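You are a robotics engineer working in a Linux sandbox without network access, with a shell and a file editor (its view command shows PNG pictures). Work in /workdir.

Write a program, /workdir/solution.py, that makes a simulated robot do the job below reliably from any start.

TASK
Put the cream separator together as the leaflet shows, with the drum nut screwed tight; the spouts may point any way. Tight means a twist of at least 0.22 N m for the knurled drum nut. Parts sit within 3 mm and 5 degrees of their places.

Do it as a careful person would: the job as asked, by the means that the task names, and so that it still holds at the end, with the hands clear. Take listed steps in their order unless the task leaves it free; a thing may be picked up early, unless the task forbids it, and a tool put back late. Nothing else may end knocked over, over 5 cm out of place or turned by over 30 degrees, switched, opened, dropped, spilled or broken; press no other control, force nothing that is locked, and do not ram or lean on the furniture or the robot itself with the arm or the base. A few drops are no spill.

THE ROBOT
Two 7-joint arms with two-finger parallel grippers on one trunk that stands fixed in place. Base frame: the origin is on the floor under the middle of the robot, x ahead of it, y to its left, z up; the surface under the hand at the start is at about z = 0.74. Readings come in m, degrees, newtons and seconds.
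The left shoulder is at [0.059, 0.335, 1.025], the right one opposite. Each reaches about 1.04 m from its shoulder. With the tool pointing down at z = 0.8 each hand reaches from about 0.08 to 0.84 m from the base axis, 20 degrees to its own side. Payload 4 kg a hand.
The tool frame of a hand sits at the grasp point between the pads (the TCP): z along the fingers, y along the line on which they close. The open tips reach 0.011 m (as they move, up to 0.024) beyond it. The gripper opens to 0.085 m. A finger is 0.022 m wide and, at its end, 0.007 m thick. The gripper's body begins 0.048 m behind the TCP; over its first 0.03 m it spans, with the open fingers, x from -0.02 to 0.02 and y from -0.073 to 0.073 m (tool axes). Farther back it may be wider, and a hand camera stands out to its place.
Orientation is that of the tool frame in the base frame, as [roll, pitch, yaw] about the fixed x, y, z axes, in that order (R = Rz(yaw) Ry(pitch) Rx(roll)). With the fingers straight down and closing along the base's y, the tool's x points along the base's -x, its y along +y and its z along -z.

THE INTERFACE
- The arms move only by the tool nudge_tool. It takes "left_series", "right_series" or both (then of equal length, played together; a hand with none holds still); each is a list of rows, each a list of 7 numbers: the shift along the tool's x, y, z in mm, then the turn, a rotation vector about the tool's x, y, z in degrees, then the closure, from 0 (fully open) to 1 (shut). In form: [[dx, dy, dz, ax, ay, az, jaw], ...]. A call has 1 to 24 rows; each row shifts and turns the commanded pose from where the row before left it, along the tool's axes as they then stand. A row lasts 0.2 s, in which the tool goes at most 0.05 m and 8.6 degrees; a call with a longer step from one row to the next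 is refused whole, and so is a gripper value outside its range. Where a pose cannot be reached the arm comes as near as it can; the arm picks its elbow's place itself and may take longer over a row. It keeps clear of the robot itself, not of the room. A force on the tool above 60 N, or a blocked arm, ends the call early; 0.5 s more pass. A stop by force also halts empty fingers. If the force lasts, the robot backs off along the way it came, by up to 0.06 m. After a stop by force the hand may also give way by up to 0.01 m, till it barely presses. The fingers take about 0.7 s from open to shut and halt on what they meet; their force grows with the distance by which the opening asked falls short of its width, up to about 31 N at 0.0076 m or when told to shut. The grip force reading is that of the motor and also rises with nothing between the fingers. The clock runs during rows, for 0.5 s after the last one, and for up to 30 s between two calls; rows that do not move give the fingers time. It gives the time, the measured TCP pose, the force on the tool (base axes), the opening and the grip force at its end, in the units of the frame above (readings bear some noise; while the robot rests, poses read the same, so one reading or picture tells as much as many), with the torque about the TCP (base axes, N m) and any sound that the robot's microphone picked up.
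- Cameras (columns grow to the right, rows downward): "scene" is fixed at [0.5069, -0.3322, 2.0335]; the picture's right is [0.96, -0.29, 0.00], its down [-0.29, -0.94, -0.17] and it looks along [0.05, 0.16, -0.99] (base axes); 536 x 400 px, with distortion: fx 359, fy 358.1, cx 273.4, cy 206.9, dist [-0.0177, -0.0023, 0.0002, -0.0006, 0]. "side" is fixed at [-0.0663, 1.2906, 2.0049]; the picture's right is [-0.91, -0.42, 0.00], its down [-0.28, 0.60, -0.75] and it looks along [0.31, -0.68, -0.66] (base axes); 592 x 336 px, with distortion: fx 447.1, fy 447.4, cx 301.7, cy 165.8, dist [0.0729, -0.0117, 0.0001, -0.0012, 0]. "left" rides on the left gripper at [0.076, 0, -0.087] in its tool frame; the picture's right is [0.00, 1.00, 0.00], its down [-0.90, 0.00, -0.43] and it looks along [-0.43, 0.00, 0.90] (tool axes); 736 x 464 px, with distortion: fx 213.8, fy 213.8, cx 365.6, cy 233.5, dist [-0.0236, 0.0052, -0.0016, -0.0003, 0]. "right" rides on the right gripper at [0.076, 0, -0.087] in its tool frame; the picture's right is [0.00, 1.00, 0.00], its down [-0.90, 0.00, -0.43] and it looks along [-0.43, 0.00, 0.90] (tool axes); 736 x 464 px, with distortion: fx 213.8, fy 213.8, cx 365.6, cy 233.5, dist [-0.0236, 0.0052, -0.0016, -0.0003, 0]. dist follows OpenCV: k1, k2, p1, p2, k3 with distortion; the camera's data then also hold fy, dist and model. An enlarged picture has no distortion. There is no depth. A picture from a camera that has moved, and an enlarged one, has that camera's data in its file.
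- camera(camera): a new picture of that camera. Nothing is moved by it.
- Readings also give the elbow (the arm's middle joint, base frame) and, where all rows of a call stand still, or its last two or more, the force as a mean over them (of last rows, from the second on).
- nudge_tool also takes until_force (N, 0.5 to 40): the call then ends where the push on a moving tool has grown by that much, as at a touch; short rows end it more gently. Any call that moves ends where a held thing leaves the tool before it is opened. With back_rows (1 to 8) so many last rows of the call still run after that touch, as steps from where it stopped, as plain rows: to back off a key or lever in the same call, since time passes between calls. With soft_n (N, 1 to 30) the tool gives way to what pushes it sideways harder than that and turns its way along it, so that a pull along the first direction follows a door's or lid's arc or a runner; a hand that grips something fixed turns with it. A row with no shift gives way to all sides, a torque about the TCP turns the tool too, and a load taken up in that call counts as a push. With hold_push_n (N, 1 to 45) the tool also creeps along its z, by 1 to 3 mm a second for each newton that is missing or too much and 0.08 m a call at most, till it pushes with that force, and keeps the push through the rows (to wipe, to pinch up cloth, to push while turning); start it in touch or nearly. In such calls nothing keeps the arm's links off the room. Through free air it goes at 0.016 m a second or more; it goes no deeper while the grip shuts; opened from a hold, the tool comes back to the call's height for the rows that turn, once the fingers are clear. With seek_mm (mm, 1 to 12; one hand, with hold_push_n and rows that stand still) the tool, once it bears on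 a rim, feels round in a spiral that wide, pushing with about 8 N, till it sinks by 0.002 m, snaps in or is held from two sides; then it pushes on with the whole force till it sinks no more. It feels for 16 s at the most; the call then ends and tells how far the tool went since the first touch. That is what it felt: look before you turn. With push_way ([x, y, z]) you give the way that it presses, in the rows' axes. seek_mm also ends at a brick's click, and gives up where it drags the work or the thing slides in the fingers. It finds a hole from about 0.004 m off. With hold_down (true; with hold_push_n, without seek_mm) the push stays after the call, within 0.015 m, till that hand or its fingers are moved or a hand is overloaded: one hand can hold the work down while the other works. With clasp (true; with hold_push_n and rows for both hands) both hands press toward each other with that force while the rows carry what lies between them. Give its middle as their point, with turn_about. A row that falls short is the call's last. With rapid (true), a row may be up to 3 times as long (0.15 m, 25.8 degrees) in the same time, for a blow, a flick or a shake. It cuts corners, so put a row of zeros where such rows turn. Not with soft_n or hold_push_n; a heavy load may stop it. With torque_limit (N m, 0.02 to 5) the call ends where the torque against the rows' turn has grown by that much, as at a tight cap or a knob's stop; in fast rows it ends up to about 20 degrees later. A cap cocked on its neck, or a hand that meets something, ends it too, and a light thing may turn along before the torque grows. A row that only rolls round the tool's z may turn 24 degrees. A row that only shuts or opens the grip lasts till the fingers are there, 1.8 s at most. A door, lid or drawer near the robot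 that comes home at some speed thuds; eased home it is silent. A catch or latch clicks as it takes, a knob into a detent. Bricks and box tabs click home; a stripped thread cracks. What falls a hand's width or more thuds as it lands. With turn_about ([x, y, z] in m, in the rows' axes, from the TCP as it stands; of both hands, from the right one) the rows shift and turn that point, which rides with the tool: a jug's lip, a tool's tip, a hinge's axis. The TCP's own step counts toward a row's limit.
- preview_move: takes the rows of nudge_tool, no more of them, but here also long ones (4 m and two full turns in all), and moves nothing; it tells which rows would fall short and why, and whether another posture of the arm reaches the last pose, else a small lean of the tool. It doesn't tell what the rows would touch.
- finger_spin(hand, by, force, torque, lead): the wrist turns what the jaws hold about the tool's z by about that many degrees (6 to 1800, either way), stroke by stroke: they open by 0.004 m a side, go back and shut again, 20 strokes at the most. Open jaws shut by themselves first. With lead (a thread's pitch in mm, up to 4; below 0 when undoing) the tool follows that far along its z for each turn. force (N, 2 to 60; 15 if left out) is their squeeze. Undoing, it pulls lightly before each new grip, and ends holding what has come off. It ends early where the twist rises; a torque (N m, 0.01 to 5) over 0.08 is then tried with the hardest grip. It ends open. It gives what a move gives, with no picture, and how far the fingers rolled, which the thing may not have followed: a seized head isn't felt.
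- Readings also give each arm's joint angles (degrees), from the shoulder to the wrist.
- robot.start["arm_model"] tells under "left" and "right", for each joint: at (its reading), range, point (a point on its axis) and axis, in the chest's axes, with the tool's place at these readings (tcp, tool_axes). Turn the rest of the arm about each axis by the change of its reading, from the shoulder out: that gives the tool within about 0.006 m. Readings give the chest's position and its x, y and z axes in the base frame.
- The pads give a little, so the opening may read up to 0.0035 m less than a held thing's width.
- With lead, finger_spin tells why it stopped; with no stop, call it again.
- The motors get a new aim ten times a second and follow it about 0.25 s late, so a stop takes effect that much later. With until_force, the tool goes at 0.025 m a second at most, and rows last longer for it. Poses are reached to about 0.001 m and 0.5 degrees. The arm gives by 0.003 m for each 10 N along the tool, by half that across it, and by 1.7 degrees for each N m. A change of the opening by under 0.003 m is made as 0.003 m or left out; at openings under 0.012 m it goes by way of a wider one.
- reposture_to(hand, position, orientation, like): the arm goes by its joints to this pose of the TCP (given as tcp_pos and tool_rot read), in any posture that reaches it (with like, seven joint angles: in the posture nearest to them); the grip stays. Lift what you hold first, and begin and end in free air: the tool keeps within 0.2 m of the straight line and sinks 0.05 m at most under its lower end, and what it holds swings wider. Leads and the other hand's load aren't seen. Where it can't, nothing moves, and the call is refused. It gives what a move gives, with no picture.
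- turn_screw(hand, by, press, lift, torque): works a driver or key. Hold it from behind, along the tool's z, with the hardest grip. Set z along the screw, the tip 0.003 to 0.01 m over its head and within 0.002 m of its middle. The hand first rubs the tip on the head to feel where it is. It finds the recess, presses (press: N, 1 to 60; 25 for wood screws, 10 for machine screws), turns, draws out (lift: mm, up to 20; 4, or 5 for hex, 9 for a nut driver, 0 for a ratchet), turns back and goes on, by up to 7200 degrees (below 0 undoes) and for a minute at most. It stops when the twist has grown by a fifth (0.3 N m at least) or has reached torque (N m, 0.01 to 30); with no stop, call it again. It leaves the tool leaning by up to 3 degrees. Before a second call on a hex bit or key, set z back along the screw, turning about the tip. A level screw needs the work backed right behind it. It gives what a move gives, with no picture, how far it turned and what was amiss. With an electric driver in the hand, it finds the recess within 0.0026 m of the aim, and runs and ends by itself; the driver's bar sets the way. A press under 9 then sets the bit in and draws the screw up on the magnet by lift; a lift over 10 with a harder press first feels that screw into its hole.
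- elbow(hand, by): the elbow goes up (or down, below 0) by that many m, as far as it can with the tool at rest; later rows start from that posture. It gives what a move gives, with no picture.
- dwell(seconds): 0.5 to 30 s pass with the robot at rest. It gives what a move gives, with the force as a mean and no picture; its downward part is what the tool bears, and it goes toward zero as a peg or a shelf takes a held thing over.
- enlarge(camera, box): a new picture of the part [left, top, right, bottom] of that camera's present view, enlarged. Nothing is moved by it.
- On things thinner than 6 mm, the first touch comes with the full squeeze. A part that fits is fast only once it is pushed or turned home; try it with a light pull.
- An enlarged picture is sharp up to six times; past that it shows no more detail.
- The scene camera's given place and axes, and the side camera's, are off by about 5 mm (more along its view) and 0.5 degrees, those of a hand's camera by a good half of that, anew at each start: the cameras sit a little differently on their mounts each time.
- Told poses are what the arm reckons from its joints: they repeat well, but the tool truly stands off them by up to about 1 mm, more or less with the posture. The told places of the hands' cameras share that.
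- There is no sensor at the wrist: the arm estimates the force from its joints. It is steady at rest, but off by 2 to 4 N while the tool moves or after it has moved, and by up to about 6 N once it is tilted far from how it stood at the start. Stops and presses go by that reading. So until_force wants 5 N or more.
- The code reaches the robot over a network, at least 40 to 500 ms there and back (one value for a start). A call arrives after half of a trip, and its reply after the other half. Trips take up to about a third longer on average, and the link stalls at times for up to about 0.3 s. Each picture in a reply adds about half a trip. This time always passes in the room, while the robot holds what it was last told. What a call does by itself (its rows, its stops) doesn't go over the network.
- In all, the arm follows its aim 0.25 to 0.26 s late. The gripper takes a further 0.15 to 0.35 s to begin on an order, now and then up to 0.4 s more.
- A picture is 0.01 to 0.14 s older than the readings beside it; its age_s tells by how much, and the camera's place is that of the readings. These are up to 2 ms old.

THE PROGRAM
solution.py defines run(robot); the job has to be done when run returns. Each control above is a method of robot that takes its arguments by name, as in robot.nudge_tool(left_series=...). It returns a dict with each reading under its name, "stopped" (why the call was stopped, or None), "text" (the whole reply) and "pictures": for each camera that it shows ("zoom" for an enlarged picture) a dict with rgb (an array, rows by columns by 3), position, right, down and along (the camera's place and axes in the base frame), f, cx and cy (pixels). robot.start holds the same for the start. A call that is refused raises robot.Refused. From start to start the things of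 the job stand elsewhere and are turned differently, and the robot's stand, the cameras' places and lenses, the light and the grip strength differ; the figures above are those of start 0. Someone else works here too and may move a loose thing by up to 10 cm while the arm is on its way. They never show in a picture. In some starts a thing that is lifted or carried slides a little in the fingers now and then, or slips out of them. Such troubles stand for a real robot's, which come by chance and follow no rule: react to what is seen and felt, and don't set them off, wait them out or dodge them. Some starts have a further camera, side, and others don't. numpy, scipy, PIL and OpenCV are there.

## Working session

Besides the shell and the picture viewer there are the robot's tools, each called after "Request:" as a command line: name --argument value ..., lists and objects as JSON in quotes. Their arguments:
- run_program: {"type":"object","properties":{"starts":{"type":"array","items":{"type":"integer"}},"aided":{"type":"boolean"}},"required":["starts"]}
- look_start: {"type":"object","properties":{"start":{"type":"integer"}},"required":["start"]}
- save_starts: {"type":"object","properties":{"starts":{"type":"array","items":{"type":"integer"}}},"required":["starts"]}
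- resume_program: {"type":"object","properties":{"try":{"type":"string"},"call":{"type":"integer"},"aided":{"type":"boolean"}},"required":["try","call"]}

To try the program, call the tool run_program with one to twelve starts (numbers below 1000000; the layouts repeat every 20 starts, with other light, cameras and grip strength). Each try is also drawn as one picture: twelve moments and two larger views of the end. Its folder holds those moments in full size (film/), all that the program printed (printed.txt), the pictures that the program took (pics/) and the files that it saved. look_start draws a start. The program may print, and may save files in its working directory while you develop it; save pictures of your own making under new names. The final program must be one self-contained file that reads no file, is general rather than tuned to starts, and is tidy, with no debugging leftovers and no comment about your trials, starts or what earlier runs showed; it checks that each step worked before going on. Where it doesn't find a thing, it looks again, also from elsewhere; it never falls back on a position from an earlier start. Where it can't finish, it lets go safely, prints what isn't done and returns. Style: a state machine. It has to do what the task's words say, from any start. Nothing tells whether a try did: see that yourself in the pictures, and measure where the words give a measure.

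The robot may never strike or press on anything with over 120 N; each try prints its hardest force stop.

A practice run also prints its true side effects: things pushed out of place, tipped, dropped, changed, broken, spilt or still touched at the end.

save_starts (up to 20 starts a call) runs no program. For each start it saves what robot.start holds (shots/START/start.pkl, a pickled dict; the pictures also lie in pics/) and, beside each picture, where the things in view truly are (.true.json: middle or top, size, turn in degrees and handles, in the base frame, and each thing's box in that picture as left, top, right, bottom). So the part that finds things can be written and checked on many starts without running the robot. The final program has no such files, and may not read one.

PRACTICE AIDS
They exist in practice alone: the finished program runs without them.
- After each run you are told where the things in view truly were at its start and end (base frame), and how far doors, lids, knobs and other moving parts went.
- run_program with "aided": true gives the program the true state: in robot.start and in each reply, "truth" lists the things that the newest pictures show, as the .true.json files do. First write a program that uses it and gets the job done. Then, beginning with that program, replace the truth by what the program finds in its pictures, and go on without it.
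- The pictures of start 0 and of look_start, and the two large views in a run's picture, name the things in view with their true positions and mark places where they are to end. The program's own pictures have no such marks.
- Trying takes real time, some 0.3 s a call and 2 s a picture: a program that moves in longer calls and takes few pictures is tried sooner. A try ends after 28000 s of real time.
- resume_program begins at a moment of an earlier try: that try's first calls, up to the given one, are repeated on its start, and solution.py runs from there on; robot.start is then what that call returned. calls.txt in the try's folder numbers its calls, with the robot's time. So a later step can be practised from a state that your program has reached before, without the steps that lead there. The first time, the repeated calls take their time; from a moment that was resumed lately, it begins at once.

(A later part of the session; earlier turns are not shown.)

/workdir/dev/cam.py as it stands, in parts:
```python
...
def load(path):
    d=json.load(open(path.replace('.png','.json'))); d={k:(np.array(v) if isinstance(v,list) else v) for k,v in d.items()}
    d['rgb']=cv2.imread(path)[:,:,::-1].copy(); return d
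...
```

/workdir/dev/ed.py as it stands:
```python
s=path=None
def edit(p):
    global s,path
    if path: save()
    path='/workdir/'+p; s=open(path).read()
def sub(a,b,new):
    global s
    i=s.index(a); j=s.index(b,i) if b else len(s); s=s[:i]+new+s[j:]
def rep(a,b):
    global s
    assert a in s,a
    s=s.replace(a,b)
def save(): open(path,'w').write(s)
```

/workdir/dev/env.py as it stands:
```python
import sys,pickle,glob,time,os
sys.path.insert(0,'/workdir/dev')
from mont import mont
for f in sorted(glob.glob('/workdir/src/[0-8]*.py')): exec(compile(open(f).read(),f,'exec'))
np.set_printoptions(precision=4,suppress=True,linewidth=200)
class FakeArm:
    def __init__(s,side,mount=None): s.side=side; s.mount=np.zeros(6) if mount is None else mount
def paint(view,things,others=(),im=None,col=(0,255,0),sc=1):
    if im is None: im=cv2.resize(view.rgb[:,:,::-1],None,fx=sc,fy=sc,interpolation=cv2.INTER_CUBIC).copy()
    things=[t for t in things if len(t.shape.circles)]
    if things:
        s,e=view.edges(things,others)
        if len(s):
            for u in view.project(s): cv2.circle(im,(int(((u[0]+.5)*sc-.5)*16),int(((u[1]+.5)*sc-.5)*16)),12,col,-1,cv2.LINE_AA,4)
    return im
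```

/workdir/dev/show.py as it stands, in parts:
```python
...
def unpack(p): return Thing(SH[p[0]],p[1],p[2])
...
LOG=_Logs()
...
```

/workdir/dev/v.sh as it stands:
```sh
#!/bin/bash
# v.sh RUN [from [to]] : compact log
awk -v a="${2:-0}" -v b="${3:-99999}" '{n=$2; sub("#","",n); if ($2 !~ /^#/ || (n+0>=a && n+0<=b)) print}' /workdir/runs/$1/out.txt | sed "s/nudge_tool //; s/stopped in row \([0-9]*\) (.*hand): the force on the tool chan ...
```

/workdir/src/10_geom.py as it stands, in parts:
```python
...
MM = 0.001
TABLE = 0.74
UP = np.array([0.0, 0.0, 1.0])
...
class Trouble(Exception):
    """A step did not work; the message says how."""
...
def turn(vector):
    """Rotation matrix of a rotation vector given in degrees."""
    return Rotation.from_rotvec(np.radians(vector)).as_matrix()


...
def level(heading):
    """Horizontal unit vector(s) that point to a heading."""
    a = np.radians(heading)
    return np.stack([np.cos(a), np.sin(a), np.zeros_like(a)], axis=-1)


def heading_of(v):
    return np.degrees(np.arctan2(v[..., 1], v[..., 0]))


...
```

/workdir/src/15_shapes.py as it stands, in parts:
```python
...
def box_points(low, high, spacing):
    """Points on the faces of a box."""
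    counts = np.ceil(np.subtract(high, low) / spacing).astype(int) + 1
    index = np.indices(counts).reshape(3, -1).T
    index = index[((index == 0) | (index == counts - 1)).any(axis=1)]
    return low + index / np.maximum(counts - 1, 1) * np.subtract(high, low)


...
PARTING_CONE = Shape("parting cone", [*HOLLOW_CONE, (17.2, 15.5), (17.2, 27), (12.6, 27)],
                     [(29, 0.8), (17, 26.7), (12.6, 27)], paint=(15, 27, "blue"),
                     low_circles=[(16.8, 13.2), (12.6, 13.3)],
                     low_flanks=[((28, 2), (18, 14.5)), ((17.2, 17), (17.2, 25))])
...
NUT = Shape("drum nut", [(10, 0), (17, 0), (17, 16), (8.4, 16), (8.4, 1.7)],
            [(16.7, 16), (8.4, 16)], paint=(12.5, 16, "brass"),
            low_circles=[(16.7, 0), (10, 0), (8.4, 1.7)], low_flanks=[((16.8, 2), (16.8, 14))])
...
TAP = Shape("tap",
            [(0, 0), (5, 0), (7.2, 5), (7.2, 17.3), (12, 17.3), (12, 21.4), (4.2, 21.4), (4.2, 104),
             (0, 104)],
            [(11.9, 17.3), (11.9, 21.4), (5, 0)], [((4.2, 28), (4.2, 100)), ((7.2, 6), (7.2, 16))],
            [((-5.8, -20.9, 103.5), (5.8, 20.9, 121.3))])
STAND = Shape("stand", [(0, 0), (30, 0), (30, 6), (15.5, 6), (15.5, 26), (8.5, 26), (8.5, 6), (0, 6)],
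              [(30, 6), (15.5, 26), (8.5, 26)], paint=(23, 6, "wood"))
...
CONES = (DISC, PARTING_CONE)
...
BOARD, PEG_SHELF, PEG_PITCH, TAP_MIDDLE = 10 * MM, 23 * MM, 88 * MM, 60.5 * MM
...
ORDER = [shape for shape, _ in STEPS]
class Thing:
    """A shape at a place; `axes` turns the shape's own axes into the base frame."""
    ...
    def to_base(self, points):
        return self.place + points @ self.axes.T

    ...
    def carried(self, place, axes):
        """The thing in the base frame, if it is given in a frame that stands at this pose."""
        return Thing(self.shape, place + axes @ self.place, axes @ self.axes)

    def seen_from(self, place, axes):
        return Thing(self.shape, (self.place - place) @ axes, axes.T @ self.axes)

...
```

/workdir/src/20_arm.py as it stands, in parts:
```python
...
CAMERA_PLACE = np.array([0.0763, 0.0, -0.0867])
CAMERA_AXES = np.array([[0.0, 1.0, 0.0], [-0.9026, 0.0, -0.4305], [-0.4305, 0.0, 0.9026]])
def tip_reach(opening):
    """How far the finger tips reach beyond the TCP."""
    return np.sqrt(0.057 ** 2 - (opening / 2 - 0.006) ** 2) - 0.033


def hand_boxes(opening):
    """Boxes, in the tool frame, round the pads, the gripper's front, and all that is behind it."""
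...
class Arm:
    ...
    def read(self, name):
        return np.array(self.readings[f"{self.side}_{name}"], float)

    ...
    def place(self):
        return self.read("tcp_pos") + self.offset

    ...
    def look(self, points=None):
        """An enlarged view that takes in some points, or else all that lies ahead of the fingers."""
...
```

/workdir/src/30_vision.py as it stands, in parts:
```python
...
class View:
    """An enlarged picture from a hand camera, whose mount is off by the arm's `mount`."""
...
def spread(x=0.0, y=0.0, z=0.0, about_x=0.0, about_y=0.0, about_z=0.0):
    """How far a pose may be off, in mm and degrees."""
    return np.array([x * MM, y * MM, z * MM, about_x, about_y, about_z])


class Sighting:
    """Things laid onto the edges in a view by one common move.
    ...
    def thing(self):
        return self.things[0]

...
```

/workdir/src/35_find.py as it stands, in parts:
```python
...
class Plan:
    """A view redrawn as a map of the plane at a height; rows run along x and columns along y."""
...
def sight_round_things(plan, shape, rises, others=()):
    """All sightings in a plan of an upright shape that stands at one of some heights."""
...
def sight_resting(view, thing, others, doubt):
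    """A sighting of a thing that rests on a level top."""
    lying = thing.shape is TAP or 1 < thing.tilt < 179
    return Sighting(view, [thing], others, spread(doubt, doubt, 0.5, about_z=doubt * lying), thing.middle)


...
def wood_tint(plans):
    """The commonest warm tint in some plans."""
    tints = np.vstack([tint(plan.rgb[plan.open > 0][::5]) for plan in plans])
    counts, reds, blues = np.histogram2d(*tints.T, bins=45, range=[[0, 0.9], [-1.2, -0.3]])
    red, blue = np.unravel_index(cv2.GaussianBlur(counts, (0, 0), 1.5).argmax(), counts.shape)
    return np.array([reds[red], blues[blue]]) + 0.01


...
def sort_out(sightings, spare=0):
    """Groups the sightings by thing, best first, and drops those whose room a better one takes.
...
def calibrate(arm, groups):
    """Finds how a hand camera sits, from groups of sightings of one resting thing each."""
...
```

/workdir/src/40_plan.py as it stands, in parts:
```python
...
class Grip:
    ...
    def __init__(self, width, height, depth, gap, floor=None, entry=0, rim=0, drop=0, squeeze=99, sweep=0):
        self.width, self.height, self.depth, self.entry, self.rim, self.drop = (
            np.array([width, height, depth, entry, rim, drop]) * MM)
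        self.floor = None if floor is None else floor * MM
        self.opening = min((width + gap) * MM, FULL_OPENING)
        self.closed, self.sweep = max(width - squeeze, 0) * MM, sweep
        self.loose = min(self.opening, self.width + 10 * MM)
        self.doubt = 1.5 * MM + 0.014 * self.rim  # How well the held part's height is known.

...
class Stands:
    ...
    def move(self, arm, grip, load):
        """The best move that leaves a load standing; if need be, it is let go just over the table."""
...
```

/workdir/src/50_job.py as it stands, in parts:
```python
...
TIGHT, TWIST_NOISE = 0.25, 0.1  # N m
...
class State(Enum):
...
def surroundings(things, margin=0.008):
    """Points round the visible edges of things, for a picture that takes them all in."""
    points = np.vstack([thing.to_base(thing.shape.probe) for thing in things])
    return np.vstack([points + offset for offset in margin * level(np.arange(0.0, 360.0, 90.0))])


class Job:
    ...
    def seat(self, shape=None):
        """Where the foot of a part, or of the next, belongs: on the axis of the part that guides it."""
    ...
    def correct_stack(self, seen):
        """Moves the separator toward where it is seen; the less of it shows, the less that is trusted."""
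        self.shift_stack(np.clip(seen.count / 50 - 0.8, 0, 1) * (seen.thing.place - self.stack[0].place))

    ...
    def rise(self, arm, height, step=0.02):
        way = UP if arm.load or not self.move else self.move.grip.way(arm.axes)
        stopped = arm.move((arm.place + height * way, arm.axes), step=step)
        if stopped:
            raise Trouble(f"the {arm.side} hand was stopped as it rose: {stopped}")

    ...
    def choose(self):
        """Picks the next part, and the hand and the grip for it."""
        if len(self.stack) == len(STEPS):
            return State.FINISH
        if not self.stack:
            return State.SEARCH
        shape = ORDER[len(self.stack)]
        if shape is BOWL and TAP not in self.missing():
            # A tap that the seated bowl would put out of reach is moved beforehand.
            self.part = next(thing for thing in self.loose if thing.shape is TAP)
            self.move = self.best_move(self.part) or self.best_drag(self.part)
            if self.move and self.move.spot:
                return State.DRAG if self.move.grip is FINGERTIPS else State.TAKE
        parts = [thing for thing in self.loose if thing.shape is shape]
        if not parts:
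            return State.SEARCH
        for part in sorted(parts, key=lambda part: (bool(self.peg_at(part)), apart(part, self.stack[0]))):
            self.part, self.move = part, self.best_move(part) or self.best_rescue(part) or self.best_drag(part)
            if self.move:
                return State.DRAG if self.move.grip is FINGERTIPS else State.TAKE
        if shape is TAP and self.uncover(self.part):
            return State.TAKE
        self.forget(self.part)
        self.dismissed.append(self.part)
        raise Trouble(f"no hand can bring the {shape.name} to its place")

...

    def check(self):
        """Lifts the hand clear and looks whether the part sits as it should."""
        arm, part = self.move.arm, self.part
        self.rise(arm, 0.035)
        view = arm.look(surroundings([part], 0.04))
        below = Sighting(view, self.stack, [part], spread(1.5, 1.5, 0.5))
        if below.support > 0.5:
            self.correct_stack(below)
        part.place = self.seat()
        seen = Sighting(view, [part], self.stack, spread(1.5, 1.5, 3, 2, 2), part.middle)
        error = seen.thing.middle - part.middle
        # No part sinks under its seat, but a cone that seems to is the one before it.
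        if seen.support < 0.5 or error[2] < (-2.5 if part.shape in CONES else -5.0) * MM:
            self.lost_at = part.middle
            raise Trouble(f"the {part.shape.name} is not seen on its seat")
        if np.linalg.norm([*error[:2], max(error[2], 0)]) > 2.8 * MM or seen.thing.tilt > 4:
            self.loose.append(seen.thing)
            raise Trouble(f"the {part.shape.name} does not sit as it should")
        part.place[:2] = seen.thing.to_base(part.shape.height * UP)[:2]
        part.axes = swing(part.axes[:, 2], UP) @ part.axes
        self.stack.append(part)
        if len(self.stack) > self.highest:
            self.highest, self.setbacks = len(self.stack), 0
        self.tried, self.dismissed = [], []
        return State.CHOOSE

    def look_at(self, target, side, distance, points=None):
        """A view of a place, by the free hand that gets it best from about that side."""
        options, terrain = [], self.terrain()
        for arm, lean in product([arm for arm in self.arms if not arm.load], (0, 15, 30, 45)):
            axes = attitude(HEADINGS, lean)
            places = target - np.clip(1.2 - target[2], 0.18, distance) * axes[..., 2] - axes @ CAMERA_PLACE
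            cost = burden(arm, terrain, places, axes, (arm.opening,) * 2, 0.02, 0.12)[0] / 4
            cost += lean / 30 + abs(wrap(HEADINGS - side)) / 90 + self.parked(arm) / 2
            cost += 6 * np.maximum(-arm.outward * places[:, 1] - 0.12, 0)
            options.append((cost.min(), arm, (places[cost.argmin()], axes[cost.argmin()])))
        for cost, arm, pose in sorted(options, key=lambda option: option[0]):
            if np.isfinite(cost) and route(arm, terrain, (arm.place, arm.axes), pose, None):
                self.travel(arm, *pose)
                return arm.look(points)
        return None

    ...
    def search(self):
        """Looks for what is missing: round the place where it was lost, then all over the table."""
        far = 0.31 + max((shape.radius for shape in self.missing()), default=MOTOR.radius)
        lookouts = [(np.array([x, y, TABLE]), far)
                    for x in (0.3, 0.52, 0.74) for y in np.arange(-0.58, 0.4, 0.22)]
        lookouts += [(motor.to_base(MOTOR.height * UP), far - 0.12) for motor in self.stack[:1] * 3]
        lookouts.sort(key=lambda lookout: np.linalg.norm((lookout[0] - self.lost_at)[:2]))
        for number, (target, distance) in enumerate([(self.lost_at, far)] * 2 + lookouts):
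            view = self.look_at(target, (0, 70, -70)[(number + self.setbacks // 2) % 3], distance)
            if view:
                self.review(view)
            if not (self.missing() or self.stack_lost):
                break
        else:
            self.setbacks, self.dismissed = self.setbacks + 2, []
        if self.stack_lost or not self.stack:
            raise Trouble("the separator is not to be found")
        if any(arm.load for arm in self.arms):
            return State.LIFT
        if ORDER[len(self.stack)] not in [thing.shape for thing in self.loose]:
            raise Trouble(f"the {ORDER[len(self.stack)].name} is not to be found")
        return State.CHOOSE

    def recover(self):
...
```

```bash
cd /workdir; bash dev/v.sh 075_start229 203 281 | grep -v "\. r n=1 p\|\. l n=1 p" | cut -c1-150 | sed 's/ j=\[.*//' | head -90
```

```text
 446.5 #203 see cone disc 11 sup 0.68 n 295 [-0.01 -0.33 0.06 0. 0. 0.]
 446.5 #203 see parting cone 1 sup 0.82 n 80 [0.72 0.24 0.58 0.01 0.97 0.]
 446.5 #203 == CHOOSE 12 
 446.5 #203 == TAKE 12 drum hood at [299.61 -247.69 740.] tilt 0 right cost 1.50 lean -20 take 20 w75 h33 put 20
 450.5 #204 . r n=12 p=[302.7 -247.4 847.2] f=[-0.3 0.3 0.9] w=85.3
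 450.5 #205 see drum hood 1 sup 0.91 n 84 [0.73 0.62 0.58 0. 0. 0.]
 454.9 #206 . r n=6 U8 p=[302.7 -247.8 779.] f=[-0.5 -0.1 1.4] w=85.3
 454.9 #207 see drum hood 1 sup 0.84 n 31 [-0.23 -0.12 1. 0. 0. 0.]
 457.4 #208 == LIFT 12 
 459.0 #209 . r n=4 p=[302.6 -247.8 790.9] f=[-1.6 0.5 -2.3] w=74.7
 459.0 #209 == CARRY 12 
 463.9 #210 . r n=20 p=[539.3 -186.8 978.3] f=[-0.9 1.8 -1.] w=74.7
 463.9 #210 == FIT 12 
 463.9 #211 see drum hood 1 sup 0.67 n 18 [-0.44 0.64 -1.22 -0.1 0.25 0.15]
 463.9 #211 see drum hood 1 sup 0.93 n 26 [0.7 0.63 -2.72 -0.71 -0.56 -1.66]
 463.9 #211 see parting cone 12 sup 0.67 n 303 [-0.22 0.26 0.3 0. 0. 0.]
 469.0 #212 . r n=7 U8 p=[536.3 -185.6 899.3] f=[-1.5 0.2 -1.2] w=74.7
 469.0 #213 see drum hood 1 sup 0.96 n 25 [-1.04 0.06 0.51 0.13 -0.39 -0.05]
 469.0 #213 see parting cone 12 sup 0.71 n 150 [0.54 0.18 0.24 0. 0. 0.]
 472.8 #214 . r n=11 U8 p=[538.9 -185.4 880.3] f=[-1.6 1. 0.5] w=74.7
 472.8 #215 see drum hood 1 sup 0.92 n 23 [-0.27 0.03 0.11 0.03 -0.85 -0.01]
 472.8 #215 see parting cone 12 sup 0.79 n 100 [0.01 -0.09 0.16 0. 0. 0.]
 474.8 #216 . r n=3 p=[539. -185.2 880.2] f=[-3.6 0.1 9.5] w=74.7
 476.2 #217 . r n=3 p=[539. -185.2 880.] f=[-4.2 -0.5 8.] w=74.7
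 477.7 #218 . r n=3 p=[539. -185.4 880.] f=[0.2 -1.5 9.3] w=74.7
 479.1 #219 . r n=3 p=[539.1 -185.7 879.9] f=[-4.4 -1.3 9.4] w=74.7
 480.5 #220 . r n=3 p=[539.2 -185.6 879.8] f=[-0.7 0.4 8.] w=74.7
 481.9 #221 . r n=3 p=[538.8 -185.6 879.8] f=[1. 0.8 1.4] w=74.7
 483.8 #222 . r n=6 U10 p=[538.2 -185.5 879.9] f=[0.5 -0.2 -0.1] w=74.7
 483.8 #223 see drum hood 1 sup 0.92 n 23 [-0.12 -0.03 -0.29 -0.14 -0.27 0.05]
 483.8 #223 see parting cone 12 sup 0.73 n 92 [-0.4 -0.19 0.45 0. 0. 0.]
 483.8 #223 == RECOVER 12 
 483.8 #223 TROUBLE 1 the drum hood sticks 2 mm over its seat
 483.8 #224 see drum hood 1 sup 0.92 n 24 [0.02 0.03 -0.59 0.03 -0.74 0.02]
 486.6 #225 . r n=4 p=[538.5 -185.9 909.6] f=[1.1 1.3 -0.9] w=74.7
 486.6 #225 == LIFT 12 
 488.2 #226 . r n=4 p=[538.1 -185.7 921.5] f=[1.2 0.2 -2.6] w=74.7
 488.2 #226 == CARRY 12 
 489.8 #227 . r n=4 p=[538.2 -185.3 963.4] f=[-0.6 1.2 -0.9] w=74.7
 489.8 #227 == FIT 12 
 489.8 #228 see drum hood 1 sup 0.88 n 22 [-0.06 -0.04 0.37 0.01 0.43 -0.03]
 489.8 #228 see parting cone 12 sup 0.66 n 271 [0.2 -0.33 -0.59 0. 0. 0.]
 494.1 #229 . r n=6 U8 p=[537.8 -185.7 899.3] f=[-0.9 0.3 0.] w=74.7
 494.1 #230 see drum hood 1 sup 1.00 n 25 [0.28 0.04 0.05 -0.04 0.36 0.02]
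 494.1 #230 see parting cone 12 sup 0.69 n 123 [-0.15 0.55 0.28 0. 0. 0.]
 498.0 #231 . r n=11 U8 p=[538.4 -185.8 879.9] f=[-1.7 1. 1.] w=74.7
 498.0 #232 see drum hood 1 sup 0.96 n 27 [-0.23 0.01 -0.02 0.1 -1.33 -0.02]
 498.0 #232 see parting cone 12 sup 0.74 n 92 [-0.07 0.02 0.4 0. 0. 0.]
 500.1 #233 . r n=3 p=[538. -185.7 879.8] f=[-3.8 0.1 9.9] w=74.7
 501.5 #234 . r n=3 p=[538.7 -185.3 879.7] f=[-0.4 0.2 9.4] w=74.7
 502.9 #235 . r n=3 p=[538.8 -185.4 879.6] f=[-1.6 -1.1 8.7] w=74.7
 504.3 #236 . r n=3 p=[538.7 -185.7 879.6] f=[0.8 0.4 9.5] w=74.7
 505.7 #237 . r n=3 p=[538.8 -185.6 879.5] f=[-0.3 -0.1 6.4] w=74.7
 507.1 #238 . r n=3 p=[538.3 -185.3 879.5] f=[0.4 0.2 1.7] w=74.7
 509.1 #239 . r n=6 U10 p=[538. -185.4 879.5] f=[-1.2 0.5 -0.7] w=74.7
 509.1 #240 see drum hood 1 sup 0.92 n 24 [-0.11 0.03 -0.29 -0.04 -0.01 0.02]
 509.1 #240 see parting cone 12 sup 0.82 n 102 [0.05 -0.2 0.44 0. 0. 0.]
 509.1 #240 == RECOVER 12 
 509.1 #240 TROUBLE 2 the drum hood sticks 2 mm over its seat
 509.1 #241 see drum hood 1 sup 0.92 n 24 [0.08 -0. -0.55 -0.01 -0.64 -0.02]
 512.0 #242 . r n=4 p=[537.8 -185.7 909.1] f=[-2.6 0.1 -2.] w=74.7
 512.0 #242 == LIFT 12 
 513.6 #243 . r n=4 p=[537.7 -186.1 921.8] f=[-2.1 0. -2.1] w=74.7
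 513.6 #243 == CARRY 12 
 515.5 #244 . r n=4 p=[537.2 -184.8 962.3] f=[-0.8 -0.6 -2.2] w=74.7
 515.5 #244 == FIT 12 
 515.5 #245 see drum hood 1 sup 0.96 n 24 [-0.1 -0.08 0.12 0.02 0.08 -0.02]
 515.5 #245 see parting cone 12 sup 0.68 n 282 [-0.06 -0.16 -0.18 0. 0. 0.]
 519.7 #246 . r n=6 U8 p=[537.6 -185.9 898.8] f=[-1.2 0.2 -0.6] w=74.7
 519.7 #247 see drum hood 1 sup 1.00 n 26 [0.35 0.05 0.19 -0.02 0.59 0.01]
 519.7 #247 see parting cone 12 sup 0.80 n 139 [0.11 0. 0.29 0. 0. 0.]
 523.4 #248 . r n=11 U8 p=[538.3 -185.8 879.6] f=[-0.3 0.3 2.5] w=74.7
 523.4 #249 see drum hood 1 sup 0.93 n 26 [-0.27 -0. 0.02 -0.03 -1.17 -0.01]
 523.4 #249 see parting cone 12 sup 0.76 n 94 [-0.1 0.2 0.36 0. 0. 0.]
 525.4 #250 . r n=3 p=[538.3 -185.7 879.5] f=[-2.4 -0.4 11.4] w=74.7
 526.8 #251 . r n=3 p=[538.4 -185.3 879.3] f=[0.7 -0.8 10.3] w=74.7
 528.2 #252 . r n=3 p=[538.5 -185.4 879.3] f=[-2.2 -0.2 10.2] w=74.5
 529.6 #253 . r n=3 p=[538.3 -185.5 879.2] f=[-1.4 1.1 9.2] w=74.5
 531.0 #254 . r n=3 p=[538.7 -185.4 879.1] f=[-0.9 0.6 6.8] w=74.5
 532.5 #255 . r n=3 p=[537.8 -185.4 879.2] f=[0.1 1.4 -0.8] w=74.5
 534.4 #256 . r n=6 U10 p=[537.9 -185.5 879.3] f=[-1.4 1.1 -1.4] w=74.5
 534.4 #257 see drum hood 1 sup 0.86 n 24 [-0.18 0.03 -0.27 -0.01 -0.22 0.01]
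 534.4 #257 see parting cone 12 sup 0.73 n 91 [0.19 -0.14 0.38 0. 0. 0.]
 534.4 #257 == RECOVER 12 
 534.4 #257 TROUBLE 3 the drum hood sticks 2 mm over its seat
 534.4 #258 see drum hood 1 sup 0.92 n 24 [0.12 -0.02 -0.56 -0. -0.62 -0.02]
 537.3 #259 . r n=4 p=[538.2 -185.9 908.9] f=[-0.2 -0.1 -2.] w=74.5
 537.3 #259 == LIFT 12 
 538.9 #260 . r n=4 p=[538. -185.5 920.7] f=[-0.4 0.1 -3.1] w=74.5
 538.9 #260 == SET_DOWN 12 
```

```bash
cd /workdir && cat dev/show.py | head -40; cat runs/074_start229/pics/247_zoom.json; sed -n 33,98p src/30_vision.py
```

```text
"""show.py RUN call [call...] : pictures with the fitted edges"""
exec(open('/workdir/dev/env.py').read())
SH={s.name:s for s in [*ORDER,STAND,PEG,LEAFLET]}
SH["rack"]=PEG
def unpack(p): return Thing(SH[p[0]],p[1],p[2])
def load_view(run,L):
    fs=sorted(glob.glob(f'{run}/pics/*_zoom.png'),key=lambda f:int(os.path.basename(f).split('_')[0])) 
    first=min(v['call'] for v in LOG[run]['views']); 
    idx=[v['call'] for v in LOG[run]['views']].index(L['call'])
    f=fs[idx+len(fs)-len(LOG[run]['views'])]
    rgb=cv2.imread(f)[:,:,::-1].copy(); p,a,fo,c=L['told']
    pic=dict(rgb=rgb,position=p,right=a[0],down=a[1],along=a[2],f=fo,cx=c[0],cy=c[1])
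    tp,ta,w=L['tool']; pads,front,_=hand_boxes(w)
    return View(pic,FakeArm(L['side'],L['mount']),[tp+box_points(lo-MM,hi+MM,1.0)@ta.T for lo,hi in (*pads,*front)])
class _Logs(dict):
    def __missing__(s,run): s[run]=pickle.load(open(run+'/log.pkl','rb')); return s[run]
LOG=_Logs()
def get(run,call): 
    L=[v for v in LOG[run]['views'] if v['call']==call][0]; return L,load_view(run,L)
if __file__.endswith('show.py'):
    run=sys.argv[1]; ims=[]
    for c in sys.argv[2:]:
        raw=c.endswith('r'); L,v=get(run,int(c.rstrip('r'))); im=paint(v,[])
        if not raw:
            for k,s in enumerate(L['seen']):
                paint(v,[unpack(p) for p in s['after']],[unpack(p) for p in s['others']],im,[(0,255,0),(0,0,255),(255,0,255),(0,255,255)][k%4])
        cv2.putText(im,c,(5,20),0,0.7,(0,0,255),2); ims.append(im)
    while len(ims)>1 and len(ims)%2: ims.append(ims[0]*0)
    out=np.vstack([np.hstack(ims[i:i+2]) for i in range(0,len(ims),2)])
    cv2.imwrite('/workdir/dev/o.png',out)
{"position": [0.6567, -0.0824, 1.04], "right": [0.6102, -0.7922, 0.0075], "down": [-0.7316, -0.56, 0.3887], "along": [-0.3037, -0.2426, -0.9214], "f": 594.0, "cx": 380.8, "cy": 228.1, "age_s": 0.036}class View:
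    """An enlarged picture from a hand camera, whose mount is off by the arm's `mount`."""

    def __init__(self, picture, arm, blind):
        self.rgb, self.arm = picture["rgb"], arm
        self.told_place = np.array(picture["position"], float)
        self.told_axes = np.array([picture[name] for name in ("right", "down", "along")], float)
        self.focal, self.centre = picture["f"], np.array([picture["cx"], picture["cy"]])
        self.strength, self.field = edge_field(self.rgb)
        self.open = np.zeros(self.rgb.shape[:2], np.uint8)
        self.open[3:-3, 3:-3] = 1
        for corners in blind:
            self.cover(corners)

    def cover(self, corners):
        """Leaves out the part of the picture that lies between some points."""
        pixels = np.int32(np.clip(self.project(corners), -9000, 9000))
        cv2.fillConvexPoly(self.open, cv2.convexHull(pixels), 0)

    def camera(self, mount=None):
        mount = self.arm.mount if mount is None else mount
        return self.told_place + mount[:3] @ self.told_axes, turn(mount[3:]).T @ self.told_axes

    def project(self, points, mount=None):
        place, axes = self.camera(mount)
        seen = (points - place) @ axes.T
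        return self.centre + self.focal * seen[..., :2] / np.maximum(seen[..., 2:], 0.01)

    def shows(self, points, things=()):
        """Which points are in the picture with none of the things before them."""
        shown = sample(self.open, self.project(points))[:, 0] > 0
        shown[shown] = ~hidden(points[shown], self.camera()[0], things)
        return shown

    def rays(self, pixels):
        flat = (pixels - self.centre) / self.focal
        return unit(np.concatenate([flat, np.ones_like(flat[..., :1])], axis=-1) @ self.camera()[1])

    def edges(self, things, others):
        """Visible edge points of things, and second points a little farther along the edges."""
        starts, ends = [], []
        for thing in things:
            points, directions = thing.shape.edges(thing.to_own(self.camera()[0]))
            starts.append(thing.to_base(points))
            ends.append(thing.to_base(points + 0.2 * MM * directions))
        starts, ends = np.vstack(starts), np.vstack(ends)
        shown = self.shows(starts, [*things, *others])
        return starts[shown], ends[shown]

    def normals(self, starts, ends):
        along = unit(self.project(ends) - self.project(starts))
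        return np.stack([along[..., 1], -along[..., 0]], axis=-1)

    def trace(self, points, normals):
        """The picture's edges next to the points: how far along the normals, and how clear."""
        steps = np.arange(-3.0, 3.1, 0.5)
        pixels = self.project(points)[:, None] + steps[:, None] * normals[:, None]
        strength = sample(self.strength, pixels)[..., 0]
        clear = (sample(self.field, pixels) * doubled(normals)[:, None]).sum(-1)
        before, here, after = strength[:, :-2], strength[:, 1:-1], strength[:, 2:]
        peaks = np.where((here >= before) & (here > after), clear[:, 1:-1], 0.0)
        best = np.arange(len(points)), (peaks * np.exp(-steps[1:-1] ** 2 / 8)).argmax(axis=1)
        bend = np.minimum(before[best] - 2 * here[best] + after[best], -1e-6)
        between = np.clip(0.25 * (before[best] - after[best]) / bend, -0.5, 0.5)
        return steps[1:-1][best[1]] + between, np.maximum(peaks[best], 0.0)
```

```bash
cd /workdir && cat > dev/t81.py <<'E'
exec(open('/workdir/dev/show.py').read())
import json
np.set_printoptions(precision=2,suppress=True,linewidth=200)
ref='/workdir/runs/075_start229'
L=[v for v in LOG[ref]['views'] if v['call']==203][0]
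snap=[s for n,s in LOG[ref]['snaps'] if n=='CHECK' and len(s['stack'])==11][0]
mounts=[a[0] for a in snap['arms']]
def view(n,side):
    j=json.load(open(f'/workdir/runs/074_start229/pics/{n}_zoom.json')); j['rgb']=cv2.imread(f'/workdir/runs/074_start229/pics/{n}_zoom.png')[:,:,::-1].copy()
    axes=np.array([j[k] for k in ('right','down','along')]).T@CAMERA_AXES; tp=np.array(j['position'])-axes@CAMERA_PLACE
    pads,front,_=hand_boxes(0.0435)
    return View(j,FakeArm(side,mounts[side=='right']),[tp+box_points(lo-MM,hi+MM,1.0)@axes.T for lo,hi in (*pads,*front)])
ims=[]
for side in ('left','right'):
    v=view(247,side); stack=[unpack(p) for p in snap['stack']]; d=np.array([.598,-.129,0])-stack[0].place*[1,1,0]
    for t in stack: t.place+=d
    part=Thing(PARTING_CONE,[*stack[2].place[:2],TABLE+.1348])
    b=Sighting(v,stack,[part],spread(1.5,1.5,.5)); print(side,'below',b.support,b.count,b.total*1e3)
    for t in stack+[part]: t.place[:2]+=b.total[:2]
    for k in range(6):
        p=Thing(PARTING_CONE,part.place+np.random.default_rng(k).normal(size=3)*[.0005,.0005,0]*min(k,1))
        for name,sp in (('loose',spread(1.5,1.5,3,2,2)),('tight',spread(1,1,.5))):
            s=Sighting(v,[p],stack,sp,p.middle); print('  ',name,'%.2f'%s.support,s.count,s.total*[1e3,1e3,1e3,1,1,1],end='')
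            if k==0 and name=='loose': ims.append(paint(v,[s.thing],stack,paint(v,[]),(0,255,0)))
        print()
cv2.imwrite('/workdir/dev/o.png',np.hstack(ims))
E
python3 dev/t81.py
```

```text
Traceback (most recent call last):
  File "/workdir/dev/t81.py", line 1, in <module>
    exec(open('/workdir/dev/show.py').read())
    ~~~~^^^^^^^^^^^^^^^^^^^^^^^^^^^^^^^^^^^^^
  File "<string>", line 2, in <module>
  File "<string>", line 3, in <module>
  File "/workdir/dev/mont.py", line 2, in <module>
    r=sys.argv[1]; T=[]
      ~~~~~~~~^^^
IndexError: list index out of range
```

```bash
cd /workdir && mv dev/mont.py dev/zooms.py && cat > dev/mont.py <<'E'
import cv2,numpy as np
def mont(ims,cols,scale=1.0):
    ims=[cv2.resize(i,None,fx=scale,fy=scale,interpolation=cv2.INTER_AREA) for i in ims]
    while len(ims)%cols: ims.append(ims[0]*0)
    return np.vstack([np.hstack(ims[i:i+cols]) for i in range(0,len(ims),cols)])
E
python3 dev/t81.py
```

```text
left below 0.6469135802469136 262 [-5.07  2.2  -2.5   0.    0.    0.  ]
   loose 0.86 81 [-0.91 -0.87 -2.05 -0.36  0.27  0.  ]   tight 0.85 80 [-0.76 -0.73 -1.41  0.    0.    0.  ]
   loose 0.86 82 [-1.08 -1.28 -2.04 -0.36  0.27  0.  ]   tight 0.85 80 [-0.92 -1.13 -1.39  0.    0.    0.  ]
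   loose 0.86 81 [-1.01 -0.61 -2.05 -0.37  0.27  0.  ]   tight 0.85 80 [-0.85 -0.47 -1.41  0.    0.    0.  ]
   loose 0.86 81 [-1.93  0.4  -2.05 -0.36  0.27  0.  ]   tight 0.85 80 [-1.77  0.54 -1.42  0.    0.    0.  ]
   loose 0.86 81 [-0.59 -0.79 -2.05 -0.37  0.27  0.  ]   tight 0.85 80 [-0.44 -0.65 -1.42  0.    0.    0.  ]
   loose 0.86 81 [-0.52 -0.21 -2.06 -0.37  0.27  0.  ]   tight 0.85 80 [-0.37 -0.09 -1.44  0.    0.    0.  ]
right below 0.696551724137931 303 [-0.27 -0.32  0.13  0.    0.    0.  ]
   loose 0.83 83 [-0.75 -0.84  0.65 -0.36  0.51  0.  ]   tight 0.87 85 [-0.85 -0.9   0.5   0.    0.    0.  ]
   loose 0.83 83 [-0.92 -1.25  0.66 -0.36  0.51  0.  ]   tight 0.87 85 [-1.01 -1.3   0.51  0.    0.    0.  ]
   loose 0.83 83 [-0.84 -0.58  0.65 -0.36  0.52  0.  ]   tight 0.87 85 [-0.94 -0.64  0.49  0.    0.    0.  ]
   loose 0.84 84 [-1.77  0.43  0.65 -0.35  0.51  0.  ]   tight 0.86 85 [-1.86  0.38  0.5   0.    0.    0.  ]
   loose 0.84 83 [-0.43 -0.75  0.65 -0.36  0.51  0.  ]   tight 0.87 85 [-0.52 -0.81  0.49  0.    0.    0.  ]
   loose 0.84 83 [-0.36 -0.18  0.64 -0.36  0.51  0.  ]   tight 0.87 85 [-0.45 -0.24  0.48  0.    0.    0.  ]
```

View /workdir/dev/o.png

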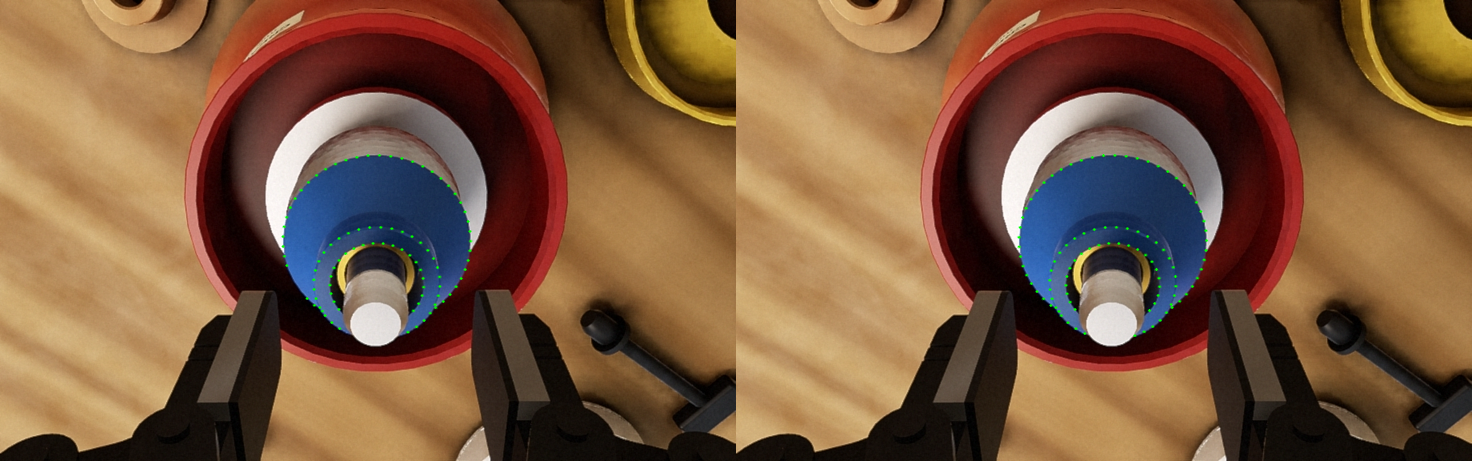

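```bash
cd /workdir && cat > dev/t82.py <<'E'
exec(open('/workdir/dev/t81.py').read().split('ims=[]')[0])
R='/workdir/runs/074_start229/pics/'
fs=sorted(glob.glob(R+'*_zoom.png'),key=lambda f:int(os.path.basename(f).split('_')[0]))
arms=[FakeArm('left'),FakeArm('right')]
def load(f,arm,w):
    j=json.load(open(f[:-3]+'json')); j['rgb']=cv2.imread(f)[:,:,::-1].copy()
    axes=np.array([j[k] for k in ('right','down','along')]).T@CAMERA_AXES; tp=np.array(j['position'])-axes@CAMERA_PLACE
    pads,front,_=hand_boxes(w)
    return View(j,arm,[tp+box_points(lo-MM,hi+MM,1.0)@axes.T for lo,hi in (*pads,*front)]),tp,axes
plans=[Plan(load(f,arms[k>=4],.085)[0]) for k,f in enumerate(fs[:10])]
for a in arms: a.wood=wood_tint([p for p in plans if p.view.arm is a])
shapes=[s for s in dict.fromkeys([*ORDER,STAND]) if s is not TAP]
groups=sort_out([s for p in plans for sh in shapes for s in sight_round_things(p,sh,[PEG_SHELF if sh in CONES else 0.0])])
for a,m in zip(arms,mounts): calibrate(a,groups); print(a.side,a.mount*[1e3,1e3,1e3,1,1,1],'rerun',m*[1e3,1e3,1e3,1,1,1])
v,tp,ax=load(R+'247_zoom.png',arms[1],.0435)
pickle.dump(arms[1].mount,open('/tmp/m.pkl','wb'))
stack=[unpack(p) for p in snap['stack']]; d=np.array([.598,-.129,0])-stack[0].place*[1,1,0]
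for t in stack: t.place+=d
part=Thing(PARTING_CONE,[*stack[2].place[:2],TABLE+.1348])
b=Sighting(v,stack,[part],spread(1.5,1.5,.5))
for t in stack+[part]: t.place[:2]+=b.total[:2]
rng=np.random.default_rng(1)
for tilt in (0,2,4,6,8):
    out=[]
    for k in range(16):
        p=Thing(PARTING_CONE,part.place+rng.normal(size=3)*[.0006,.0006,0],turn(tilt*level(rng.uniform(0,360)))@turn(rng.uniform(0,360)*UP))
        s=Sighting(v,[p],stack,spread(1.5,1.5,3,2,2),p.middle); e=(s.thing.middle-p.middle)*1e3
        out.append('%.2f/%+.1f/%.1f'%(s.support,e[2],np.hypot(*e[:2])))
    print(tilt,*out)
E
python3 dev/t82.py
```

```text
left [-4.03  2.18 -0.05  0.03  0.1   0.05] rerun [-3.9   2.18 -0.12  0.02  0.1   0.  ]
right [ 2.01  0.19 -3.6  -0.18 -0.2   0.24] rerun [ 2.09  0.44 -3.56 -0.17 -0.21  0.24]
0 0.88/+0.7/1.6 0.89/+0.7/1.1 0.88/+0.7/1.4 0.88/+0.6/1.4 0.92/+0.7/1.0 0.86/+0.6/0.8 0.87/+0.7/2.2 0.92/+0.6/1.7 0.89/+0.6/0.8 0.90/+0.6/1.1 0.92/+0.7/1.6 0.86/+0.7/1.3 0.86/+0.7/1.0 0.88/+0.7/1.0 0.89/+0.6/1.8 0.87/+0.7/1.6
2 0.87/+0.7/1.5 0.87/+0.7/2.2 0.88/+0.6/1.4 0.89/+0.7/1.7 0.85/+0.7/1.0 0.86/+0.7/1.6 0.87/+0.6/0.4 0.87/+0.6/1.1 0.90/+0.7/2.5 0.88/+0.7/2.7 0.92/+0.7/0.6 0.88/+0.7/0.5 0.86/+0.7/0.4 0.89/+0.7/1.4 0.91/+0.7/1.1 0.90/+0.7/2.5
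4 0.92/+0.7/0.1 0.89/+0.7/1.4 0.90/+0.7/1.9 0.90/+0.7/0.6 0.90/+0.7/0.7 0.85/+0.7/3.3 0.87/+0.7/1.4 0.87/+0.7/2.4 0.93/+0.6/0.6 0.86/+0.7/1.5 0.86/+0.7/2.0 0.90/+0.7/1.3 0.89/+0.6/1.4 0.93/+0.7/1.4 0.91/+0.7/1.1 0.92/+0.6/1.4
6 0.84/+0.8/2.6 0.89/+0.7/0.8 0.91/+0.7/2.3 0.91/+0.7/2.3 0.91/+0.6/0.7 0.87/+0.7/1.3 0.91/+0.7/1.4 0.88/+0.7/4.1 0.93/+0.7/0.9 0.89/+0.7/1.8 0.88/+0.7/1.3 0.93/+0.7/2.7 0.84/+0.8/3.2 0.88/+0.8/2.7 0.88/+0.7/1.3 0.90/+0.8/3.0
8 0.86/+0.8/1.1 0.92/+0.8/2.3 0.83/+0.8/1.4 0.91/+0.8/2.4 0.86/+0.8/3.7 0.83/+0.8/2.9 0.87/+0.9/2.4 0.78/+0.8/1.8 0.86/+0.8/1.2 0.85/+0.8/3.2 0.89/+0.8/2.7 0.84/+0.8/2.1 0.89/+0.8/3.6 0.86/+0.8/3.3 0.89/+0.9/3.2 0.82/+0.8/1.1
```

```bash
cd /workdir && cat > dev/t83.py <<'E'
src=open('/workdir/dev/t82.py').read()
exec(src.split('plans=')[0]); arm=arms[1]; arm.mount=pickle.load(open('/tmp/m.pkl','rb'))
stack=[unpack(p) for p in snap['stack']]; d=np.array([.598,-.129,0])-stack[0].place*[1,1,0]
for t in stack: t.place+=d
v,tp,ax=load(R+'230_zoom.png',arm,.0515)
ld=Thing(PARTING_CONE,[.514,.143,TABLE+PEG_SHELF]); ld=sight_resting(v,ld,[],2).thing; ld.place[2]=TABLE+PEG_SHELF; ld=ld.seen_from(tp,ax)
ims=[]
for n,doubt in ((234,1.5),(236,.7),(239,.7),(244,.7)):
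    v,tp,ax=load(R+f'{n}_zoom.png',arm,.032); pads=tp+(tip_reach(.032)-.008)*ax[:,2]; tries=[]
    for wider in (1,2,4):
        tries.append(Sighting(v,[ld.carried(tp,ax)],stack,wider*doubt*spread(2,1/wider,2,2,3,2),pads,ax))
        if tries[-1].support>.75: break
    s=max(tries,key=merit); ld=s.thing.seen_from(tp,ax)
    print(n,'tool',tp*1e3,['%.2f/%d'%(t.support,t.count) for t in tries],'foot',s.thing.place*1e3,'tilt %.1f'%s.thing.tilt)
    ims.append(paint(v,[s.thing],stack))
v,tp,ax=load(R+'247_zoom.png',arm,.0435)
for axes in (s.thing.axes,np.eye(3)):
    p=Thing(PARTING_CONE,[*stack[2].place[:2],TABLE+.1348],axes); q=Sighting(v,[p],stack,spread(1.5,1.5,3,2,2),p.middle); print('check',q.support,(q.thing.middle-p.middle)*1e3,q.thing.tilt)
cv2.imwrite('/workdir/dev/o.png',mont(ims,4,.55))
E
python3 dev/t83.py
```

```text
234 tool [ 598.77 -128.12  977.84] ['0.56/45', '0.59/47', '0.57/45'] foot [ 596.04 -130.11  936.01] tilt 1.3
236 tool [ 599.94 -126.58  945.94] ['0.62/50', '0.59/47', '0.59/47'] foot [ 596.51 -128.54  902.84] tilt 1.6
239 tool [ 600.02 -126.4   921.19] ['0.62/41', '0.66/45', '0.66/43'] foot [ 596.15 -130.2   878.74] tilt 9.3
244 tool [ 599.37 -126.6   914.69] ['0.65/30', '0.74/48', '0.76/48'] foot [ 597.   -129.02  878.09] tilt 11.7
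check 0.422680412371134 [-1.88 -1.82  0.79] 9.19041157881924
check 0.83 [-0.89 -0.98  0.61] 0.6340100314431459
```

View /workdir/dev/o.png

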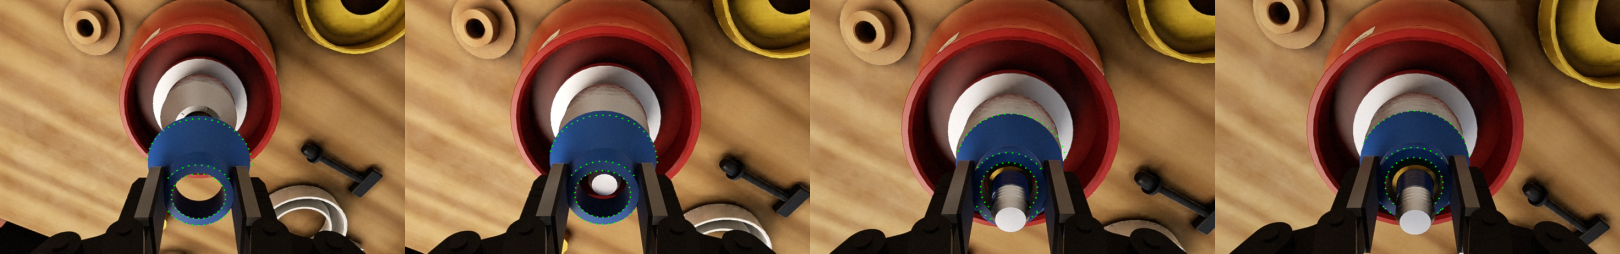

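```bash
cd /workdir && cat > /tmp/e.py <<'E'
exec(open('dev/ed.py').read())
edit('src/50_job.py')
sub('''    def check(self):''','''    def look_at(self''','''    def check(self):
        """Lifts the hand clear and looks whether the part sits as it should."""
        self.rise(self.move.arm, 0.035)
        return self.confirm(self.move.arm.look(surroundings([self.part], 0.04)))

    def seated(self):
        """The part as it should sit, with the heading that it has."""
        return Thing(self.part.shape, self.seat(), turn(heading_of(self.part.axes[:, 0]) * UP))

    def confirm(self, view):
        """Counts the part in with the separator, if a view shows it on its seat."""
        below = Sighting(view, self.stack, [self.seated()], spread(1.5, 1.5, 0.5))
        if below.support > 0.5:
            self.correct_stack(below)
        part = self.seated()
        seen = Sighting(view, [part], self.stack, spread(1.5, 1.5, 3, 2, 2), part.middle)
        error = seen.thing.middle - part.middle
        # No part sinks under its seat, but a cone that seems to is the one before it.
        if seen.support < 0.5 or error[2] < (-2.5 if part.shape in CONES else -5.0) * MM:
            self.lost_at = part.middle
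            raise Trouble(f"the {part.shape.name} is not seen on its seat")
        slack = part.shape is NUT and self.twist <= TIGHT
        if np.linalg.norm([*error[:2], max(error[2], 0)]) > 2.8 * MM or seen.thing.tilt > 4 or slack:
            self.loose.append(seen.thing)
            raise Trouble(f"the {part.shape.name} does not sit as it should")
        part.place[:2] = seen.thing.to_base(part.shape.height * UP)[:2]
        self.stack.append(part)
        if len(self.stack) > self.highest:
            self.highest, self.setbacks = len(self.stack), 0
        self.tried, self.dismissed = [], []
        return State.CHOOSE

''')
rep('''        if ORDER[len(self.stack)] not in [thing.shape for thing in self.loose]:
            raise Trouble(f"the {ORDER[len(self.stack)].name} is not to be found")
        return State.CHOOSE
''','''        shape = ORDER[len(self.stack)]
        if shape in [thing.shape for thing in self.loose]:
            return State.CHOOSE
        if self.part and self.part.shape is shape:
            # A part that is nowhere else may be on its seat after all.
            part, side = self.seated(), (0, 70, -70)[self.setbacks // 2 % 3]
            view = self.look_at(part.middle, side, 0.16 + shape.radius, surroundings([part], 0.04))
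            if view:
                return self.confirm(view)
        raise Trouble(f"the {shape.name} is not to be found")
''')
edit('src/40_plan.py')
rep('''        self.doubt = 1.5 * MM + 0.014 * self.rim  # How well the held part's height is known.''',
    '''        self.doubt = 1.5 * MM + 0.014 * max(self.rim, self.width)  # How well the held part's height is known.''')
save()
E
python3 /tmp/e.py; awk 'length>111{print FILENAME": "FNR": "$0}' src/*.py; grep -n "doubt" src/50_job.py | grep "grip.doubt"
cat > dev/t84.py <<'E'
"""best in-hand support per measurement, by part"""
import sys,glob,pickle,numpy as np,collections
D=collections.defaultdict(list)
for b in sys.argv[1:]:
  for f in sorted(glob.glob(f'runs/{b}_*/log.pkl')):
    for v in pickle.load(open(f,'rb'))['views']:
        S=[s for s in v['seen'] if s['state'] in('FIT','CARRY') and len(s['before'])==1 and s['before'][0][0]!='motor base']
        if S:
            s=max(S,key=lambda s:s['support']); D[s['before'][0][0]].append((s['support'],np.degrees(np.arccos(min(1,s['after'][0][2][2,2]))),f[5:17],v['call']))
for k,v in D.items():
    s=np.array([x[0] for x in v]); t=np.array([x[1] for x in v]); print(k,len(v),'support pct 0/1/5/50',np.percentile(s,[0,1,5,50]).round(2),'tilt 50/95/100',np.percentile(t,[50,95,100]).round(1),[(x[2],x[3],round(x[0],2)) for x in v if x[0]<.62][:5])
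E
python3 dev/t84.py 050 053 056 070 075
```

```text
602:        if self.gap(arm) > rise + grip.doubt:
619:        if self.gap(arm) < rise + grip.doubt:
635:        if self.gap(arm) > rise + grip.doubt + 0.5 * MM:
drum base 190 support pct 0/1/5/50 [0.85 0.89 0.93 0.99] tilt 50/95/100 [0.2 0.6 2.3] []
distributor 99 support pct 0/1/5/50 [0.78 0.85 0.9  0.95] tilt 50/95/100 [0.3 0.7 1. ] []
cone disc 784 support pct 0/1/5/50 [0.69 0.75 0.8  0.9 ] tilt 50/95/100 [ 0.4  1.6 10.9] []
parting cone 102 support pct 0/1/5/50 [0.58 0.59 0.64 0.76] tilt 50/95/100 [0.8 2.7 5.8] [('050_start148', 195, 0.6), ('053_start153', 192, 0.58), ('075_start229', 191, 0.59)]
drum hood 116 support pct 0/1/5/50 [0.67 0.76 0.81 0.92] tilt 50/95/100 [0.4 2.2 3.2] []
drum nut 94 support pct 0/1/5/50 [0.77 0.79 0.81 0.92] tilt 50/95/100 [0.4 1.1 2.3] []
skim spout 94 support pct 0/1/5/50 [0.84 0.85 0.87 0.91] tilt 50/95/100 [0.4 1.8 8.9] []
cream spout 94 support pct 0/1/5/50 [0.8  0.81 0.82 0.89] tilt 50/95/100 [0.3 1.5 2. ] []
float chamber 118 support pct 0/1/5/50 [0.8  0.84 0.86 0.9 ] tilt 50/95/100 [0.3 1.1 1.4] []
float 104 support pct 0/1/5/50 [0.59 0.73 0.75 0.94] tilt 50/95/100 [0.4 1.  2.4] [('053_start154', 402, 0.59)]
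bowl 137 support pct 0/1/5/50 [0.72 0.73 0.76 0.84] tilt 50/95/100 [0.4 4.9 7.7] []
tap 91 support pct 0/1/5/50 [0.74 0.74 0.76 0.81] tilt 50/95/100 [0.4 1.6 6.1] []
```

```bash
cd /workdir && python3 - <<'E'
import glob,re,collections
D=collections.defaultdict(list)
for f in sorted(glob.glob('runs/0[4-7]*/out.txt')):
    part=None; w0=None
    for l in open(f):
        m=re.search(r'== TAKE \d+ (.+?) at',l)
        if m: part=m.group(1)
        m=re.search(r' w=([\d.-]+) ',l)
        if m:
            if 'left the tool' in l: D[part].append('%s>%s'%(w0,m.group(1)))
            w0=m.group(1)
for k,v in D.items(): print(k,len(v),*v[:14])
E
```

```text
cone disc 10 56.0>2.0 56.3>28.3 56.4>0.0 56.0>19.6 56.1>42.0 57.6>0.8 57.1>0.0 57.5>0.0 73.2>35.5 56.9>39.6
float chamber 2 4.3>0.0 4.3>0.0
drum base 2 15.6>0.0 16.1>0.0
drum nut 19 32.4>0.0 33.7>0.0 32.4>0.0 33.7>12.8 34.0>0.0 32.8>0.0 33.6>0.0 32.5>0.0 32.5>0.0 33.5>0.0 32.5>6.5 27.7>9.2 33.6>0.0 34.0>0.0
skim spout 6 5.1>0.0 4.0>0.0 4.5>0.0 4.4>0.0 4.4>0.0 2.9>0.0
bowl 5 4.5>0.0 4.3>0.0 4.3>0.0 43.9>0.0 4.5>0.0
tap 7 44.0>29.7 8.8>0.0 44.0>22.7 44.1>24.2 8.8>0.0 44.0>16.5 44.0>20.4
drum hood 3 74.4>54.0 73.7>53.3 74.1>63.5
cream spout 2 4.3>0.0 3.6>0.0
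distributor 1 23.7>0.0
```

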